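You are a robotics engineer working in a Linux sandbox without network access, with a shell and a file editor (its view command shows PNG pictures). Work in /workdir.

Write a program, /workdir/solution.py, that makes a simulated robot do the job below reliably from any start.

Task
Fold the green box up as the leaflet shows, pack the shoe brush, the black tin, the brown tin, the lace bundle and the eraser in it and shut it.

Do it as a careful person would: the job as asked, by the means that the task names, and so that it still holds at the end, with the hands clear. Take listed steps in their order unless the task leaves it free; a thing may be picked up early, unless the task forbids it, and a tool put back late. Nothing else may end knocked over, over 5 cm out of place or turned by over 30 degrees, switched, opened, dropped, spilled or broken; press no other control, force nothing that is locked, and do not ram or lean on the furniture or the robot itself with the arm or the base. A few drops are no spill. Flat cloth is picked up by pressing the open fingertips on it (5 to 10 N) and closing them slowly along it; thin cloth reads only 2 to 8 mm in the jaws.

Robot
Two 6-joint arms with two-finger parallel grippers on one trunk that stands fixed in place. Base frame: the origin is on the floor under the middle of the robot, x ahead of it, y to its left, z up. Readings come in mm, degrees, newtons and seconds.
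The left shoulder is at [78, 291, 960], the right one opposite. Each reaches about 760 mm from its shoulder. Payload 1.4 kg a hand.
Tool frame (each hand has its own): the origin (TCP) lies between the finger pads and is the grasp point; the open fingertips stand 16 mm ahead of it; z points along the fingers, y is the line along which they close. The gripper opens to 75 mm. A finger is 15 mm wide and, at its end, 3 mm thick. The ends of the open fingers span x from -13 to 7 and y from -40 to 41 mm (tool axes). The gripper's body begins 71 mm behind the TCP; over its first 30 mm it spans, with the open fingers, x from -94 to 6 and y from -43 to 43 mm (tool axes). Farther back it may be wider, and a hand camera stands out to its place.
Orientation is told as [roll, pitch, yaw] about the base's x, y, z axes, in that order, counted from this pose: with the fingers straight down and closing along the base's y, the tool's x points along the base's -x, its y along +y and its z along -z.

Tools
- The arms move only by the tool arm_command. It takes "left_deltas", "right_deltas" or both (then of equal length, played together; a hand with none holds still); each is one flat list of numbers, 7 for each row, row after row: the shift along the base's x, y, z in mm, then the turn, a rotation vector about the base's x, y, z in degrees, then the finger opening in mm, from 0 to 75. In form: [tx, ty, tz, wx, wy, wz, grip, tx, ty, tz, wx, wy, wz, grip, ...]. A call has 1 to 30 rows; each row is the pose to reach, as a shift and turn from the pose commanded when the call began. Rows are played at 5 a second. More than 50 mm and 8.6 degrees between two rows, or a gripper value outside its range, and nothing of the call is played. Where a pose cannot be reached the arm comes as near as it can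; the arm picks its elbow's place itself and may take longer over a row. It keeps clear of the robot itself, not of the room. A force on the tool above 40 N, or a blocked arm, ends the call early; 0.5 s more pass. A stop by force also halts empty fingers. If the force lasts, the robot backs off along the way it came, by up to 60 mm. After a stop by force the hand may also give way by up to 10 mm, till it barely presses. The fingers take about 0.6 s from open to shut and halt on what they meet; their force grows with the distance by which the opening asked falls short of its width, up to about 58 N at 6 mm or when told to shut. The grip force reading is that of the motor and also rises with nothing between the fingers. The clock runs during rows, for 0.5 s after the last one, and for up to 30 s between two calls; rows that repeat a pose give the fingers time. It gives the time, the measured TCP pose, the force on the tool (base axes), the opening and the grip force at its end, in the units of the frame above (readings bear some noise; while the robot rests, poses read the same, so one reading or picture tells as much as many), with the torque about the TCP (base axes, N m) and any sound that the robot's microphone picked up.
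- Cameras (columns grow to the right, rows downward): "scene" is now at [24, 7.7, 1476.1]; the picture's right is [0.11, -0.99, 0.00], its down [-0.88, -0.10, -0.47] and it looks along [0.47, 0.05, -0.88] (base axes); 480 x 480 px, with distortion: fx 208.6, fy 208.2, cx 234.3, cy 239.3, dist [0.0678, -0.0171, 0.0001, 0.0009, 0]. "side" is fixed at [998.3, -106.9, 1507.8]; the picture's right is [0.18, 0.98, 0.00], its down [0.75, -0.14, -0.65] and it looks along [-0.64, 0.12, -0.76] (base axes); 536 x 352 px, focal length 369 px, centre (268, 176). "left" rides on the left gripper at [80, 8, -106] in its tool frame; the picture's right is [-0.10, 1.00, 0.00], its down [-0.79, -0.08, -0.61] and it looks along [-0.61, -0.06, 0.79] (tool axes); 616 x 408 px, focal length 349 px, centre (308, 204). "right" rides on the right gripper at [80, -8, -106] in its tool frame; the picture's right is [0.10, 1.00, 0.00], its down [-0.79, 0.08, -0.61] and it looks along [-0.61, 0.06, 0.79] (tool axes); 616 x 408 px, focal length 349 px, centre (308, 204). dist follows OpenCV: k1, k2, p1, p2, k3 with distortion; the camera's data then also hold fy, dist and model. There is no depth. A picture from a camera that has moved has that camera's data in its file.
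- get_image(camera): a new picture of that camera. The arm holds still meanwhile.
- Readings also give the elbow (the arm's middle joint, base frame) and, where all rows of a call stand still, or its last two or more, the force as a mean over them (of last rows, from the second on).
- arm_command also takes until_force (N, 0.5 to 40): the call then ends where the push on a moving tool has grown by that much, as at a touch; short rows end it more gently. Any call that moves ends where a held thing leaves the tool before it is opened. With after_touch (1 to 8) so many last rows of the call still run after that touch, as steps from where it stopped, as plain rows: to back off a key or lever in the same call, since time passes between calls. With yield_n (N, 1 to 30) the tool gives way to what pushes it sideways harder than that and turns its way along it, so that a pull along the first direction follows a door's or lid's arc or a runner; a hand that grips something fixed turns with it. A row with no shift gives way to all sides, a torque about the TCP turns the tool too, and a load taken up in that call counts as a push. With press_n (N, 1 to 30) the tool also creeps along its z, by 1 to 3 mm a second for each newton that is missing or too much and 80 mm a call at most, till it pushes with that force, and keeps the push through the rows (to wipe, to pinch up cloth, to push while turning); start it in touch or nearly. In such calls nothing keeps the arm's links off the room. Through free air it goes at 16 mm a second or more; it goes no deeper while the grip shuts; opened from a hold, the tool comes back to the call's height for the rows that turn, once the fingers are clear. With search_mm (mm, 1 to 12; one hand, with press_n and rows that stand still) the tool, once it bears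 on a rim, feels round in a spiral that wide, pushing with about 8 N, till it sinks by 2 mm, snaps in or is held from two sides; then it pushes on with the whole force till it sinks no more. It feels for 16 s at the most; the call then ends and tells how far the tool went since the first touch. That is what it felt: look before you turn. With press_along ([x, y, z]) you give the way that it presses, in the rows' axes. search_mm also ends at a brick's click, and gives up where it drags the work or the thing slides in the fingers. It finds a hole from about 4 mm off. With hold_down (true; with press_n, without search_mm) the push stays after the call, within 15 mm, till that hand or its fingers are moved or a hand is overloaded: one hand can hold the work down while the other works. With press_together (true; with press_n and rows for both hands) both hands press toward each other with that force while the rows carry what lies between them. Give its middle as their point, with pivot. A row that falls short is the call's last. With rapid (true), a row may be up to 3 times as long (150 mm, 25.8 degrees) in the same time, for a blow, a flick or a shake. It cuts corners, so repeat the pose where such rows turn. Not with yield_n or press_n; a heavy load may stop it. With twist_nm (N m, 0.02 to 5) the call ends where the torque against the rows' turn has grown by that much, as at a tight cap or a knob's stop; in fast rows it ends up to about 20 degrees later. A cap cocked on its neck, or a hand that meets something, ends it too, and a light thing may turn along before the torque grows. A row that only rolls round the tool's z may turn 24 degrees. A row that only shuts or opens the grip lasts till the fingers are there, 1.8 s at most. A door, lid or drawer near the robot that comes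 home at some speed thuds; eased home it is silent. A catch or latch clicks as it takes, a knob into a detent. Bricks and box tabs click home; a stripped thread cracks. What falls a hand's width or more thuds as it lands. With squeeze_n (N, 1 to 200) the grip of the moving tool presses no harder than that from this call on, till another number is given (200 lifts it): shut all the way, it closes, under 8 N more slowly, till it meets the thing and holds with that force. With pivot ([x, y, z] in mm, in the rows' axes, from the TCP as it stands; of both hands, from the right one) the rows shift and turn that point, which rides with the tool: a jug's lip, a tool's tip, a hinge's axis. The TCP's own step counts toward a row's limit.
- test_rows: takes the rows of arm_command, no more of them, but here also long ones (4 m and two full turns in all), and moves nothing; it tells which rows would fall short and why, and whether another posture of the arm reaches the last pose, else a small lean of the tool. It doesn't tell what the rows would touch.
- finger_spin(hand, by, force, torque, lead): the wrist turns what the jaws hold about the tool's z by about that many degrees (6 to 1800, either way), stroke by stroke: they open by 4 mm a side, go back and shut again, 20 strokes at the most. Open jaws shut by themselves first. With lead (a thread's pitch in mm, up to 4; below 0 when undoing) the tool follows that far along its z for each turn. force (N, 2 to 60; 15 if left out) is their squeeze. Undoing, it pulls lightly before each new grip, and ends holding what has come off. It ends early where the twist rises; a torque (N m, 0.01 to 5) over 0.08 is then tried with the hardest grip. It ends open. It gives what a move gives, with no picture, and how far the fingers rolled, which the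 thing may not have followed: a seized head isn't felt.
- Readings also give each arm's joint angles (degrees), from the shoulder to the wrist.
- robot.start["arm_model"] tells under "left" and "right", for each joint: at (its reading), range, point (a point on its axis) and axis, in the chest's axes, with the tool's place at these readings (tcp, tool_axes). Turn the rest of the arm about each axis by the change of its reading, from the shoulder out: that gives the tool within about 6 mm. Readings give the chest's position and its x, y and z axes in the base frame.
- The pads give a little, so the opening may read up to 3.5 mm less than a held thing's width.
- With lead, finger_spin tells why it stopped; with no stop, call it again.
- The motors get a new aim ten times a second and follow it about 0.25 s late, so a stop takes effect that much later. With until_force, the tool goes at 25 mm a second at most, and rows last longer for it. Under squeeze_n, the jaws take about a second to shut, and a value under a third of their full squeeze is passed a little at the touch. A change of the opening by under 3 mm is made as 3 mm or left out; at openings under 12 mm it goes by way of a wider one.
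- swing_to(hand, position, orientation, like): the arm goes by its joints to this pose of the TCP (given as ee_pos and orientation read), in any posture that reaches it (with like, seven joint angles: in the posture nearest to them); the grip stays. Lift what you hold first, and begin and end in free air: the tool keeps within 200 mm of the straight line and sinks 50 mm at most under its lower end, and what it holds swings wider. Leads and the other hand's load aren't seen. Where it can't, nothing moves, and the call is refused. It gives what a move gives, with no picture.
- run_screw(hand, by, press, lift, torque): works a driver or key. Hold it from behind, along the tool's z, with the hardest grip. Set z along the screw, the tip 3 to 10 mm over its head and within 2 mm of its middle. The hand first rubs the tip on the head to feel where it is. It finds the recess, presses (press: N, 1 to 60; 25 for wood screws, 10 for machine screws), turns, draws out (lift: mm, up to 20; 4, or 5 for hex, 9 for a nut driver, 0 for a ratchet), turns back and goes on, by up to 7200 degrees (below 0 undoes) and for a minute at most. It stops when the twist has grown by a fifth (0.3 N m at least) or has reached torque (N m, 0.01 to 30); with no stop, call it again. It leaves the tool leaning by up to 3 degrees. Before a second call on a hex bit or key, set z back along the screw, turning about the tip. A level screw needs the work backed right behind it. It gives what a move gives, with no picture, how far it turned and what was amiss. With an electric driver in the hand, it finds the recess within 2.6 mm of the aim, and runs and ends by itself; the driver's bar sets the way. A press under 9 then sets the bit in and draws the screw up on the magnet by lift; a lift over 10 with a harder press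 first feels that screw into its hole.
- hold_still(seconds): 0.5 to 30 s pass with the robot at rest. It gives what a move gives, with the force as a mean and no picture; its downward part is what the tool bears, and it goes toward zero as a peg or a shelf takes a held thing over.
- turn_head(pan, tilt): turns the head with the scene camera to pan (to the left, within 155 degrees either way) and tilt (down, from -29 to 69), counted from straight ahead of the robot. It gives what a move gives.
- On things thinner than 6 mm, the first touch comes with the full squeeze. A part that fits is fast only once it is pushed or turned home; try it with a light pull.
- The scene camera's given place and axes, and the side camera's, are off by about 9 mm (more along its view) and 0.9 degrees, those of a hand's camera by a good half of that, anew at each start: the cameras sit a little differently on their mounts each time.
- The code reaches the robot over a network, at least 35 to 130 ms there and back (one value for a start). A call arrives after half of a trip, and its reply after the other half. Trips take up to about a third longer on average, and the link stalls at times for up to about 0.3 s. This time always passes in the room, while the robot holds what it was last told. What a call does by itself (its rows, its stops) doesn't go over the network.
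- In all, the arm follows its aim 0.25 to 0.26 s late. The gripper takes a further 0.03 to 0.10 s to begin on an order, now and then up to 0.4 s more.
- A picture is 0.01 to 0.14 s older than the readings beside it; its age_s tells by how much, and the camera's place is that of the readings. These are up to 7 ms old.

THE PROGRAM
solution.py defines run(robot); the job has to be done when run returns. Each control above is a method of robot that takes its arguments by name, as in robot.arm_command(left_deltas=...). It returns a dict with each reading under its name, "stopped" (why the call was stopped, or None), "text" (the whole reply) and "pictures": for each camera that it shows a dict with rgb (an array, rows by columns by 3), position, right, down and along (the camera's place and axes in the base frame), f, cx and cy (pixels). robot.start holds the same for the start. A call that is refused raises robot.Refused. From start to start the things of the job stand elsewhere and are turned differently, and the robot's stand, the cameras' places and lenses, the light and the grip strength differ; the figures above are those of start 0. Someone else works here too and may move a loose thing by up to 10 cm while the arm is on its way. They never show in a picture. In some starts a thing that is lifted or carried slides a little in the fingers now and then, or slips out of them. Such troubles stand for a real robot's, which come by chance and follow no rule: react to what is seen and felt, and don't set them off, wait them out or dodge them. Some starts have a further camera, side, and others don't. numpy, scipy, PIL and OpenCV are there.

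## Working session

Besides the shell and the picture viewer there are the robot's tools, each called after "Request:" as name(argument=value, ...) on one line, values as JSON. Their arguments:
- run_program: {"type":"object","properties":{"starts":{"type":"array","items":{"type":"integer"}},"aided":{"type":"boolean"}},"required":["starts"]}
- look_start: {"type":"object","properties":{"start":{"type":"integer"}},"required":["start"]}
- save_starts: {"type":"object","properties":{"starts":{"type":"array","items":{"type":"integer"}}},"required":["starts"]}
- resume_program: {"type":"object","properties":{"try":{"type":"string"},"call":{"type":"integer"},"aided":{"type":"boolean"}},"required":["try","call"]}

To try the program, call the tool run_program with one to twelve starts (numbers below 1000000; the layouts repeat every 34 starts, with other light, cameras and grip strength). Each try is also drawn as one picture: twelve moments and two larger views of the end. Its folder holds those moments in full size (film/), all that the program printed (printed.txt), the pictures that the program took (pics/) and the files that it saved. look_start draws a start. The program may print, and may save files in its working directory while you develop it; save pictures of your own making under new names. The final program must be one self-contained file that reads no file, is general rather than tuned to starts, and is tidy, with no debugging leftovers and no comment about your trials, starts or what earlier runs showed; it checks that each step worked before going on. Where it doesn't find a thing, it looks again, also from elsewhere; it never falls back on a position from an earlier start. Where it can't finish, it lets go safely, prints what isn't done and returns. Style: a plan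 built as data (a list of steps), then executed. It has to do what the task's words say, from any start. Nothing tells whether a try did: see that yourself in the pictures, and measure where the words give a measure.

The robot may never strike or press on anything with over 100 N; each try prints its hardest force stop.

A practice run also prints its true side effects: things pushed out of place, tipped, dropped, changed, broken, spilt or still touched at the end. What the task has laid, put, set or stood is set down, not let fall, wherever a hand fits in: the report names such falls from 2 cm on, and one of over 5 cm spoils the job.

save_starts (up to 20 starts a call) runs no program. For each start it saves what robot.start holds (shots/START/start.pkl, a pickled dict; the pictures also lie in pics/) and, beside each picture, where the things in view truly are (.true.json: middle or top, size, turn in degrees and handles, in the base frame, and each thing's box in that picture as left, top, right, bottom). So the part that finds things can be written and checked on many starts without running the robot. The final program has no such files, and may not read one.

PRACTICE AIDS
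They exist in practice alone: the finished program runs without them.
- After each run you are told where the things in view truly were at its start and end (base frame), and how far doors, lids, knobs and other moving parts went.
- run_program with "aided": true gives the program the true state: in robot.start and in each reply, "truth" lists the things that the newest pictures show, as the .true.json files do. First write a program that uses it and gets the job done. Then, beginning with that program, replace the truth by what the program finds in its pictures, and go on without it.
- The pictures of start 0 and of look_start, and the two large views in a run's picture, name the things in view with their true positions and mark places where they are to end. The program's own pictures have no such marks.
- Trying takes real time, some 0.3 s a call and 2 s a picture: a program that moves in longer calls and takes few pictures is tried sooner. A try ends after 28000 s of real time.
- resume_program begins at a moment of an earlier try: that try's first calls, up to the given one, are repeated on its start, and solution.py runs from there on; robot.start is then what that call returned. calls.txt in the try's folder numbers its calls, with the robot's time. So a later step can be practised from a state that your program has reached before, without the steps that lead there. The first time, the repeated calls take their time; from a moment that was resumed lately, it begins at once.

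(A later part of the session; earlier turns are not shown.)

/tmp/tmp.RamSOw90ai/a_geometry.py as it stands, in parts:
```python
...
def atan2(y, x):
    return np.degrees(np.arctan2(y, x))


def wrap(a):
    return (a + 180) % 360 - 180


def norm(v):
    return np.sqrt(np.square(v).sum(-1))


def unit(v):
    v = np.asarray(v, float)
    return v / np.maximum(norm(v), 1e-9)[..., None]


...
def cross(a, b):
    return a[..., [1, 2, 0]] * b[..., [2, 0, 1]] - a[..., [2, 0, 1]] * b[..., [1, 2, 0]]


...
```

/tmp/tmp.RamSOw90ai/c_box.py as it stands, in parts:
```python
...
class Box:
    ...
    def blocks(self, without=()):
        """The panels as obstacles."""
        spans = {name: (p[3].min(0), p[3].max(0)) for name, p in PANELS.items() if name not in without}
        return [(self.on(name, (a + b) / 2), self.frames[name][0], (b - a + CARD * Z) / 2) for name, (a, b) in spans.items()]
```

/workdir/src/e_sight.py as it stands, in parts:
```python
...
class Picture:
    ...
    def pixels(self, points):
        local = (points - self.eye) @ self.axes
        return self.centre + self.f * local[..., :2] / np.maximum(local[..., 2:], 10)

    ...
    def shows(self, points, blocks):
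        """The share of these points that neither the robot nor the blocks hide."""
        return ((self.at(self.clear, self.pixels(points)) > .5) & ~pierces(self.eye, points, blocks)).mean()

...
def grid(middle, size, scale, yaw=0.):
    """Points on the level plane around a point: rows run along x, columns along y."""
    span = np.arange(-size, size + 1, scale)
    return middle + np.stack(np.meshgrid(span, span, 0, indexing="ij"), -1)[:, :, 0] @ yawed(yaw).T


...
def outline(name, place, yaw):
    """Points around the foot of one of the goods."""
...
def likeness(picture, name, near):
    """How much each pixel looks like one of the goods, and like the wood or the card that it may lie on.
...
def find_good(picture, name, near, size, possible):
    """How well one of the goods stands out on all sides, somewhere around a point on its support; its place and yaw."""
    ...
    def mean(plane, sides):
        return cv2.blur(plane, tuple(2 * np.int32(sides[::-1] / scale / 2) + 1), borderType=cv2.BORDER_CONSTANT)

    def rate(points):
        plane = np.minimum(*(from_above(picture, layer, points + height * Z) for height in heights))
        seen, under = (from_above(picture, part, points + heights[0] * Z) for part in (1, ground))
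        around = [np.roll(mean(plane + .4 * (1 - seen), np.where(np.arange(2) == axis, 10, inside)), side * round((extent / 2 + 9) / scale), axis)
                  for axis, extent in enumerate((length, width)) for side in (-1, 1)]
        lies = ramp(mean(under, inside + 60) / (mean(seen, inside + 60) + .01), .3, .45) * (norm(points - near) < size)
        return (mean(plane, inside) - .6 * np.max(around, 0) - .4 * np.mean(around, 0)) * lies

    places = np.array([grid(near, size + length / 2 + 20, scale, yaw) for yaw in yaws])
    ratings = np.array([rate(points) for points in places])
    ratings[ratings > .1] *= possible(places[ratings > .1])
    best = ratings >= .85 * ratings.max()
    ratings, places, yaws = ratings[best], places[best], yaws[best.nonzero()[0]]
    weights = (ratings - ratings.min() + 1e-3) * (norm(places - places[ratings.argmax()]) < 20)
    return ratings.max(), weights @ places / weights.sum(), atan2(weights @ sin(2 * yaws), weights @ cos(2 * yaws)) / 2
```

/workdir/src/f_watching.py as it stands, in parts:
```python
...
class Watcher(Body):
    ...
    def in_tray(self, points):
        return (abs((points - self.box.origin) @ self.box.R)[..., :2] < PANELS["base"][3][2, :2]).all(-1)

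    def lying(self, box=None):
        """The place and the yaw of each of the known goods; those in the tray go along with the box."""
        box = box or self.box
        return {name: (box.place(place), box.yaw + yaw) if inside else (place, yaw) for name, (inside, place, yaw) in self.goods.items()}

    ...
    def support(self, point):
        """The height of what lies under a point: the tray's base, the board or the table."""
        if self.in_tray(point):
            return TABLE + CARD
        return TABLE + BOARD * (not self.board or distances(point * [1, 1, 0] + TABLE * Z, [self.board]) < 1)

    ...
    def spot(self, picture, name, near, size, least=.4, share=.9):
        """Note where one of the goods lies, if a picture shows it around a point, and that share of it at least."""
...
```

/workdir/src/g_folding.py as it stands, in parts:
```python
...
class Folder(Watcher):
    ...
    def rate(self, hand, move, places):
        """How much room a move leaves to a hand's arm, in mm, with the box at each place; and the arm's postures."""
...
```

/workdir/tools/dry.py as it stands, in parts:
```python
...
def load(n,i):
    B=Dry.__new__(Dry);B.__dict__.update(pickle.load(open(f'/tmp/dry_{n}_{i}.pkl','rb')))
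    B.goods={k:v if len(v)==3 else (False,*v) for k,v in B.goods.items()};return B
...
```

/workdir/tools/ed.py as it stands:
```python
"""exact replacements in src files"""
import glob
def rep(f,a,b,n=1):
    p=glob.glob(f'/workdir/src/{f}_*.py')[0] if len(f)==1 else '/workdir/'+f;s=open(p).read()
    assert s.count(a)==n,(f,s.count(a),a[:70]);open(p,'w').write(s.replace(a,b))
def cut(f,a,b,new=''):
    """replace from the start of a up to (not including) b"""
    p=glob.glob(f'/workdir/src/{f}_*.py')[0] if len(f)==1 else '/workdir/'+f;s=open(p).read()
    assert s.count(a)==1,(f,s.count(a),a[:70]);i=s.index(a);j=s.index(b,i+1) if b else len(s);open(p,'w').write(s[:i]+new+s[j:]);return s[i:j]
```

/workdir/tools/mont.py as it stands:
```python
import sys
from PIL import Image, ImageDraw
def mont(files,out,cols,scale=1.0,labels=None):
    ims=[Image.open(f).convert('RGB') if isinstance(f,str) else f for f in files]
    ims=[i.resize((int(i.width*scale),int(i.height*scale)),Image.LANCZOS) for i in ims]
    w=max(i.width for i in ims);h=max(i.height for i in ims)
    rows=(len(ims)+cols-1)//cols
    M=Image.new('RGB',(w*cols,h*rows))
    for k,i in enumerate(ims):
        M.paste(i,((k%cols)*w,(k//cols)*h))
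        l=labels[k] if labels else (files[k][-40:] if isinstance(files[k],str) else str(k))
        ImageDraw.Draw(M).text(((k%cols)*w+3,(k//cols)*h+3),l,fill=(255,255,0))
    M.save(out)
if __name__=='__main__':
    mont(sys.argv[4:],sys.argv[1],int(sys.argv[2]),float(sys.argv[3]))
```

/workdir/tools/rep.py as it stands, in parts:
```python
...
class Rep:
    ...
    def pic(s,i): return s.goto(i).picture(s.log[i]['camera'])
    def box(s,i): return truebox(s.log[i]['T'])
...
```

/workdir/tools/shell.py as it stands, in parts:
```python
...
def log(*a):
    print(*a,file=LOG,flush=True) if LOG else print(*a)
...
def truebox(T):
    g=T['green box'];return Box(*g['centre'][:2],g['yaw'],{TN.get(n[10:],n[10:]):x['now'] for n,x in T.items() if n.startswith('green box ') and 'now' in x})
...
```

View /tmp/a.png

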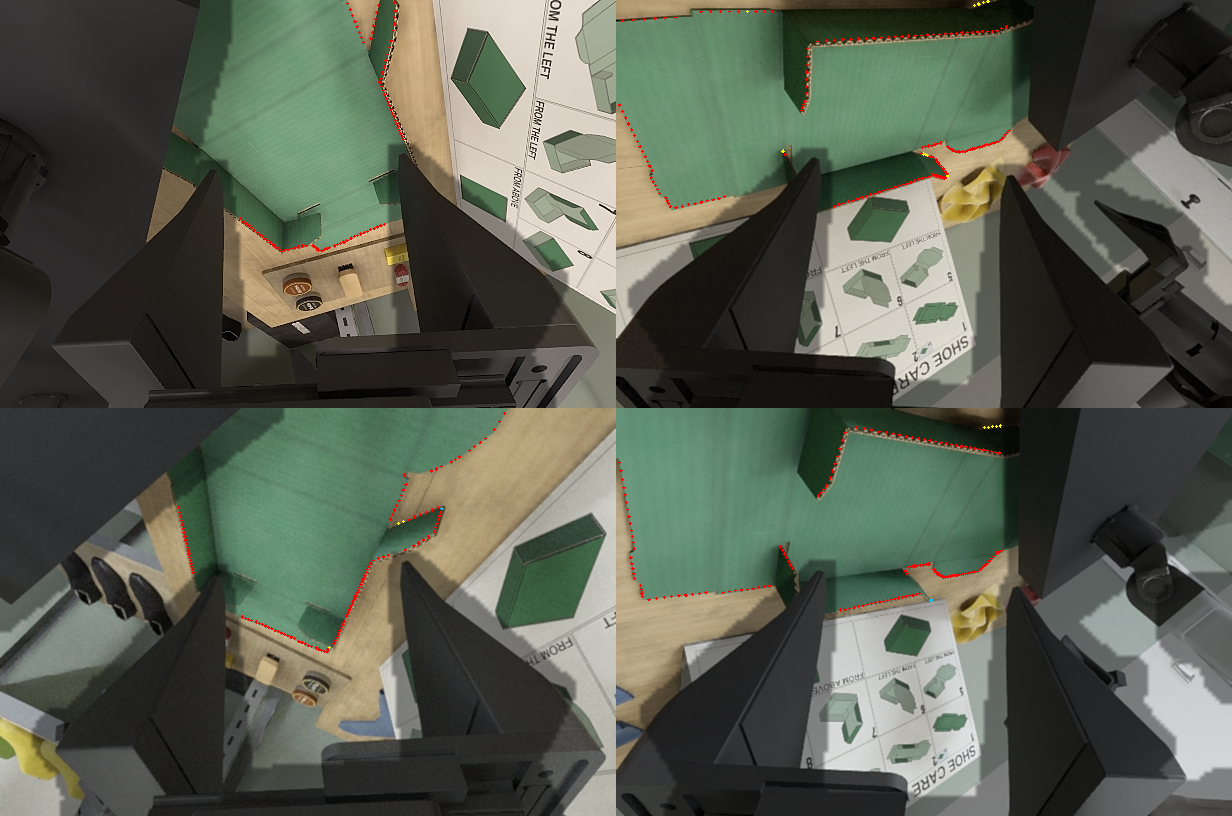

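```bash
cd /workdir/runs; awk '/^15 pack/{p=1} /^16 pack/{p=0} p' 081_start7/log.txt | cut -c1-110; awk '/^15 pack/{p=1} p' 081_start12/log.txt | cut -c1-110 | grep -v " see " | head -30; cat /workdir/tools/goodtest.py
```

```text
15 pack the shoe brush #753 t=1553 real=2345 cpu=202 rows=4466
   spot shoe  p250 [-15.  13.] -6
   spot shoe  p252 [-11.  12.] -11
   spot shoe  p253 [ 2. -9.] -2
pack the shoe brush: the shoe brush does not lie still
  #771 see 0.91 p257 [399.  74.  12.] e [ 5. -3. -0.] rbe=-48+130 
   spot shoe  p257 [-15.  12.] -14
   spot shoe  p258 [  3. -10.] -2
   spot shoe  p259 [-7. 10.] -15
   spot shoe  p260 [-21.  33.] 84
pack the shoe brush: the shoe brush does not lie still
  #787 see 0.91 p264 [399.  74.  12.] e [ 5. -3. -0.] rbe=-48+130 
   spot shoe  p264 [-16.  17.] -15
  #795 fetch right 34 lean [0, 0]
  #803 see 0.81 p270 [399.  74.  12.] e [ 4. -3. -0.] rbe=-48+130 
   spot shoe  p270 [ 7. -6.] 0
  put at [-29. -35.  14.] -180 slot [-28 -36   0]
15 pack the shoe brush #620 t=1342 real=2085 cpu=165 rows=3856
   miss shoe  p209
   miss shoe  p211
   miss shoe  p213
pack the shoe brush: the shoe brush does not lie still
  #647 fetch right 34 lean [7, 7]
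pack the shoe brush: the right hand cannot reach that
  #657 fetch right 34 lean [7, 7]
pack the shoe brush: the right hand cannot reach that
  #667 fetch right 34 lean [7, 7]
pack the shoe brush: the right hand cannot reach that
  #676 fetch right 34 lean [7, 7]
pack the shoe brush: the right hand cannot reach that
  #685 fetch right 34 lean [7, 7]
pack the shoe brush: the right hand cannot reach that
stopped at 15: could not pack the shoe brush
from rep import *
S=pickle.load(open('/tmp/goodset.pkl','rb'))
S=[s for s in S if unit(s['P'].eye-s['G']['shoe brush'][0])[2]>.55]
def run(names=GOODS,find=None,verbose=False):
    find=find or dv.find_good
    res={n:[] for n in names}
    for k,s in enumerate(S):
        P=copy.copy(s['P']);P.colours=np.float32(P.colours);P.clear=np.float32(P.clear);G=s['G'];m=np.mean([g[0] for g in G.values()],0)
        B=Job.__new__(Job);B.box=Box(-999,0,0);B.table,B.room=s['table'],s['room']
        ok=B.bare if s['table'] else (lambda p:(abs((p-m)@yawed(G['shoe brush'][1]))[...,:2]<[110,160]).all(-1))
        got={n:find(P,n,m,190,ok) for n in GOODS if n in names or n in('eraser','brown tin','lace bundle')}
        es={n:(got[n][1]-G[n][0])[:2] for n in got}
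        ref=[es[n] for n in('eraser','brown tin','lace bundle') if n in s['seen'] and norm(es[n])<40]
        off=np.median(ref,0) if len(ref)>1 and s['table'] else None
        for n in names:
            ey=wrap(2*(got[n][2]-G[n][1]))/2*('tin' not in n)
            res[n].append((k,n in s['seen'],got[n][0],norm(es[n])<(32 if s['table'] and s['run']!='073_start1' else 55),np.nan if off is None else norm(es[n]-off),ey))
    for n in names:
        r=np.array(res[n],float);see=r[:,1]>0;hit=r[:,3]>0;a=r[see&hit];f=r[~hit]
        print(f'{n:12s} seen {see.sum()} hit {len(a)} rating',np.percentile(a[:,2],[0,5,20,50]).round(2),'false',np.sort(f[:,2])[-4:].round(2),f[f[:,2].argsort()[-2:],0].astype(int),'err',np.nanpercentile(a[:,4],[50,90,100]).round(1),'yaw',np.percentile(abs(a[:,5]),[50,90,100]).round(1),'low',a[a[:,2].argsort()[:3],0].astype(int),'miss',r[see&~hit,0].astype(int)[:5])
    return res
def view(ks,name,layer):
    ims=[]
    for k in ks:
        s=S[k];P=copy.copy(s['P']);P.colours=np.float32(P.colours);P.clear=np.float32(P.clear);m=np.mean([g[0] for g in s['G'].values()],0)
        px=P.pixels(grid(m+15*Z,200,2,s['G']['shoe brush'][1])).astype(np.float32)
        ims.append([Image.fromarray(cv2.remap(x,px[...,0],px[...,1],cv2.INTER_LINEAR)).convert('RGB') for x in (P.rgb,np.uint8(255*np.clip(layer(P,name,m)*P.clear,0,1)))])
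    mont([i[0] for i in ims]+[i[1] for i in ims],'v/a.png',len(ks),1.0,[str(k) for k in ks]*2)
if __name__=='__main__': run()
```

```bash
cd /workdir; cat > /tmp/a.py <<'E'
from rep import *
ims=[];lab=[]
for run,idx in (('081_start7',(250,257)),('081_start12',(209,)),('081_start4',(212,))):
    R=Rep(run)
    for i in idx:
        P=R.pic(i);B=R.B;n='shoe brush';t=R.log[i]['T'][n];near=B.lying()[n][0]
        r,p,y=find_good(P,n,near,30,B.bare)
        im=P.rgb.copy();L=likeness(P,n,near)[0]*P.clear;L=np.uint8(255*np.dstack([L,L,.3*(1-P.clear)]))
        for a in (im,L):
            for (q,w),c in (((p,y),(255,0,0)),(B.lying()[n],(0,0,255))):
                cv2.polylines(a,[np.int32(P.pixels(outline(n,q,w)+22*Z))],True,c,1)
        ims.append((Image.fromarray(im),Image.fromarray(L)));lab.append(f'{run} {i} {r:.2f}')
mont([a for a,b in ims]+[b for a,b in ims],'/tmp/a.png',4,.6,lab*2)
E
./py /tmp/a.py
```

```text
(no output)
```

View /tmp/a.png

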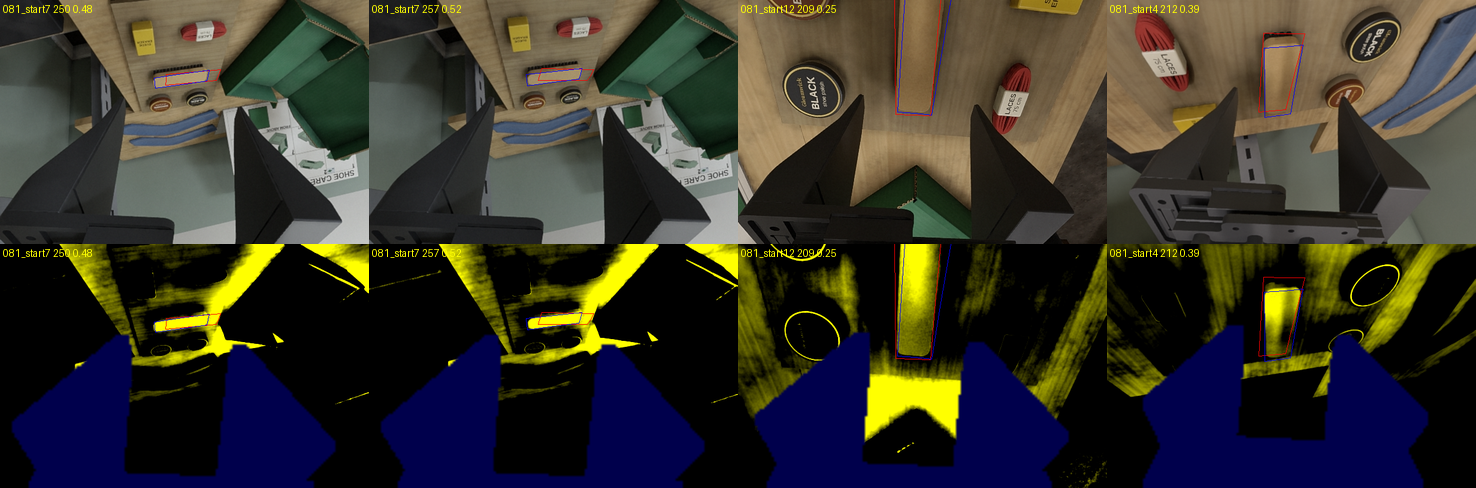

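```bash
cd /workdir; cat > tools/spotset.py <<'E'
"""pictures that show goods, with the truth moved by the common offset"""
from rep import *
S=[]
for run in sys.argv[1:]:
    R=Rep(run);R.B.board=R.B.board
    for i,e in enumerate(R.log):
        T=e['T']
        if e['camera']=='scene' or not e['box'] or not e['goods'] or 'green box' not in T: continue
        if e['box'][1]['tuck']<50 and i%9: continue
        P=R.pic(i);B=R.B;t=truebox(T);off=np.r_[(B.box.where-t.where)[:2],0]
        if norm(off)>16: continue
        G={}
        for n in GOODS:
            if n not in T or n not in e['goods']: continue
            c=np.array(T[n]['centre'],float);p=c+off;p[2]=c[2]-GOODS[n][2]/2;y=T[n]['yaw']+90*(n=='eraser')
            if p[2]>752 or norm(B.lying()[n][0]-p)>30: continue
            if P.shows(outline(n,p,y)+GOODS[n][2]*Z,B.box.blocks())>(.9 if norm(P.eye-p)>220 else .5) and unit(P.eye-p)[2]>.45 and norm(P.eye-p)<480: G[n]=p,y,bool(B.in_tray(p))
        if G:
            P.rgb=None;P.colours=np.float16(P.colours);P.clear=np.float16(P.clear);P.green=np.float16(P.green)
            S.append(dict(run=run,i=i,P=P,G=G,box=(B.box.where,B.box.folds),table=B.table,room=B.room,board=B.board))
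S=S[::max(1,round(len(S)/170))]
pickle.dump(S,open('/tmp/spotset.pkl','wb'));print(len(S),sum(len(s['G']) for s in S))
E
cat > tools/spottest.py <<'E'
from rep import *
S=pickle.load(open('/tmp/spotset.pkl','rb'))
def run(names=GOODS):
  for n in names:
    rows=[];rng=np.random.default_rng(0)
    for s in S:
        if n not in s['G']: continue
        P=copy.copy(s['P']);P.colours,P.clear,P.green=map(np.float32,(P.colours,P.clear,P.green));p,y,tray=s['G'][n]
        B=Job.__new__(Job);B.box=Box(*s['box'][0],s['box'][1]);B.table,B.room,B.board,B.goods=s['table'],s['room'],s['board'],{}
        near=p+np.r_[rng.normal(size=2)*6,0];near[2]=B.support(p)
        ok=B.spot(P,n,near,40,.3,.3);ahead=unit((p-P.eye)*[1,1,0])
        if ok: q,w=B.lying()[n];rows.append((norm(P.eye-p),tray,dot(q-p,ahead),dot(q-p,cross(Z,ahead)),wrap(2*(w-y))/2*('tin' not in n),s['i'],int(s['run'].split('start')[1])))
        else: rows.append((norm(P.eye-p),tray,np.nan,np.nan,np.nan,s['i'],int(s['run'].split('start')[1])))
    r=np.array(rows)
    for tag,m in (('near',(r[:,0]<220)&(r[:,1]==0)),('far',(r[:,0]>=220)&(r[:,1]==0)),('tray',r[:,1]>0)):
        a=r[m];g=a[~np.isnan(a[:,2])]
        if len(g): print(f'{n[:5]} {tag:4s} {len(g):3d}/{len(a):3d} along',np.percentile(g[:,2],[2,16,50,84,98]).round(),'across',np.percentile(abs(g[:,3]),[50,90,100]).round(),'yaw',np.percentile(abs(g[:,4]),[50,90,100]).round(),g[np.argsort(-norm(g[:,2:4]))[:2]][:,[6,5]].astype(int).tolist())
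if __name__=='__main__': run(sys.argv[1:] or GOODS)
E
time ./py tools/spotset.py 081_start{1,4,5,7,12,17,24} && time ./py tools/spottest.py
```

```text
185 343
shoe  near  13/ 16 along [-5.  0.  2. 12. 21.] across [ 5.  6. 10.] yaw [ 2. 11. 16.] [[7, 252], [7, 259]]
shoe  far   23/ 24 along [-15.  -9.  -3.  -1.   6.] across [ 3.  8. 25.] yaw [ 0.  5. 14.] [[7, 250], [7, 257]]
shoe  tray  33/ 34 along [-12.  -5.  -2.   1.   2.] across [2. 4. 9.] yaw [0. 2. 5.] [[17, 281], [4, 272]]
black near  11/ 11 along [-16. -11.  -1.  21.  24.] across [ 9. 20. 29.] yaw [0. 0. 0.] [[1, 185], [7, 258]]
black far   16/ 16 along [-16. -12.  -7.   1.   5.] across [5. 7. 7.] yaw [0. 0. 0.] [[17, 261], [17, 251]]
black tray  24/ 25 along [ 0.  2.  5.  9. 24.] across [2. 5. 7.] yaw [0. 0. 0.] [[4, 238], [1, 216]]
brown near   2/  2 along [-11. -11.  -8.  -6.  -5.] across [4. 6. 6.] yaw [0. 0. 0.] [[7, 287], [7, 259]]
brown far   25/ 25 along [-19. -17.  -9.   5.   6.] across [4. 7. 9.] yaw [0. 0. 0.] [[17, 352], [17, 279]]
brown tray  19/ 25 along [-7. -2. -0.  4.  9.] across [2. 6. 8.] yaw [0. 0. 0.] [[4, 273], [4, 272]]
lace  near   9/ 15 along [-4. -3.  1.  7.  9.] across [5. 7. 8.] yaw [ 1.  7. 19.] [[1, 185], [17, 253]]
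lace  far   71/ 71 along [-12.  -9.  -5.   0.   8.] across [3. 5. 8.] yaw [0. 4. 6.] [[17, 250], [17, 312]]
lace  tray  12/ 13 along [-6. -3. -1.  4. 10.] across [2. 5. 5.] yaw [1. 5. 8.] [[1, 265], [4, 272]]
erase near   4/  4 along [-7. -7. -2.  4.  5.] across [0. 2. 2.] yaw [1. 3. 4.] [[7, 305], [1, 256]]
erase far   53/ 53 along [-12. -10.  -6.  -2.   0.] across [3. 6. 8.] yaw [ 1.  3. 13.] [[17, 250], [17, 290]]
erase tray   8/  9 along [-6. -3.  1.  5.  7.] across [2. 6. 8.] yaw [ 1.  7. 17.] [[1, 269], [4, 272]]
real	0m16.442s
user	0m14.484s
sys	0m1.768s

real	0m19.774s
user	0m18.507s
sys	0m1.208s
```

```bash
cd /workdir; cp -r src /tmp/src_before; cat > /tmp/e.py <<'E'
from ed import *
rep('e','''        return (mean(plane, inside) - .6 * np.max(around, 0) - .4 * np.mean(around, 0)) * lies

    places = np.array([grid(near, size + length / 2 + 20, scale, yaw) for yaw in yaws])
    ratings = np.array([rate(points) for points in places])
    ratings[ratings > .1] *= possible(places[ratings > .1])
    best = ratings >= .85 * ratings.max()
    ratings, places, yaws = ratings[best], places[best], yaws[best.nonzero()[0]]
    weights = (ratings - ratings.min() + 1e-3) * (norm(places - places[ratings.argmax()]) < 20)
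    return ratings.max(), weights @ places / weights.sum(), atan2(weights @ sin(2 * yaws), weights @ cos(2 * yaws)) / 2''',
'''        match = mean(plane, inside) - np.mean(around, 0)
        return (match - .6 * (np.max(around, 0) - np.mean(around, 0))) * lies, match

    places = np.array([grid(near, size + length / 2 + 20, scale, yaw) for yaw in yaws])
    ratings, matches = np.stack([rate(points) for points in places], 1)
    ratings[ratings > .1] *= possible(places[ratings > .1])
    close = norm(places - places.reshape(-1, 3)[ratings.argmax()]) < 30
    matches, places, yaws = matches[close], places[close], yaws[close.nonzero()[0]]
    weights = np.maximum(matches - matches.max() + .08, 0) * (norm(places - places[matches.argmax()]) < 20)
    return ratings.max(), weights @ places / weights.sum(), atan2(weights @ sin(2 * yaws), weights @ cos(2 * yaws)) / 2''')
E
./py /tmp/e.py; ./py tools/spottest.py
```

```text
shoe  near  13/ 16 along [-5. -3. -3. 13. 37.] across [ 4.  5. 11.] yaw [ 2. 12. 13.] [[7, 252], [7, 260]]
shoe  far   23/ 24 along [-15.  -9.  -4.  -1.   6.] across [1. 5. 8.] yaw [1. 2. 3.] [[4, 212], [17, 250]]
shoe  tray  33/ 34 along [-12.  -6.  -2.   0.   2.] across [2. 3. 9.] yaw [1. 2. 3.] [[17, 281], [4, 272]]
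black near  11/ 11 along [-17. -11.  -1.  19.  23.] across [ 9. 19. 27.] yaw [0. 0. 0.] [[1, 185], [7, 258]]
black far   16/ 16 along [-16. -13.  -7.   1.   5.] across [4. 7. 7.] yaw [0. 0. 0.] [[17, 261], [17, 251]]
black tray  24/ 25 along [-1.  3.  5.  9. 23.] across [2. 4. 7.] yaw [0. 0. 0.] [[4, 238], [1, 216]]
brown near   2/  2 along [-11. -11.  -8.  -6.  -6.] across [4. 5. 6.] yaw [0. 0. 0.] [[7, 287], [7, 259]]
brown far   25/ 25 along [-19. -16.  -9.   5.   6.] across [4. 6. 7.] yaw [0. 0. 0.] [[17, 352], [17, 266]]
brown tray  19/ 25 along [-7. -2. -0.  4.  9.] across [2. 6. 8.] yaw [0. 0. 0.] [[4, 273], [4, 272]]
lace  near   9/ 15 along [-4. -4.  1.  6.  8.] across [5. 7. 8.] yaw [ 1.  6. 18.] [[1, 185], [17, 253]]
lace  far   71/ 71 along [-12.  -9.  -5.   0.   8.] across [3. 5. 8.] yaw [0. 3. 6.] [[17, 250], [17, 312]]
lace  tray  12/ 13 along [-6. -3. -1.  4.  5.] across [2. 4. 4.] yaw [1. 2. 2.] [[4, 272], [1, 265]]
erase near   4/  4 along [-7. -7. -2.  4.  5.] across [0. 2. 3.] yaw [1. 2. 3.] [[7, 305], [1, 256]]
erase far   53/ 53 along [-12. -10.  -6.  -2.   0.] across [3. 6. 8.] yaw [ 1.  2. 16.] [[17, 250], [17, 290]]
erase tray   8/  9 along [-6. -3.  1.  5.  7.] across [2. 5. 8.] yaw [1. 4. 8.] [[1, 269], [4, 272]]
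```

```bash
cd /workdir; cat > /tmp/a.py <<'E'
from rep import *
ims=[];lab=[]
for run,i,n in (('081_start7',252,'shoe brush'),('081_start7',260,'shoe brush'),('081_start4',238,'black tin'),('081_start17',261,'black tin')):
        R=Rep(run);P=R.pic(i);B=R.B;t=R.log[i]['T'][n];near=np.array(t['centre'])+np.r_[(B.box.where-R.box(i).where)[:2],-GOODS[n][2]/2]
        r,p,y=find_good(P,n,near,30,B.bare)
        im=P.rgb.copy();L=likeness(P,n,near)[0]*P.clear;L=np.uint8(255*np.dstack([L,L,.3*(1-P.clear)]))
        for a in (im,L):
            for (q,w),c in (((p,y),(255,0,0)),((near,t['yaw']),(0,0,255))):
                cv2.polylines(a,[np.int32(P.pixels(outline(n,q,w)+GOODS[n][2]*Z))],True,c,1)
        ims.append((Image.fromarray(im),Image.fromarray(L)));lab.append(f'{run} {i} {r:.2f}')
mont([a for a,b in ims]+[b for a,b in ims],'/tmp/a.png',4,.6,lab*2)
E
./py /tmp/a.py
```

```text
(no output)
```

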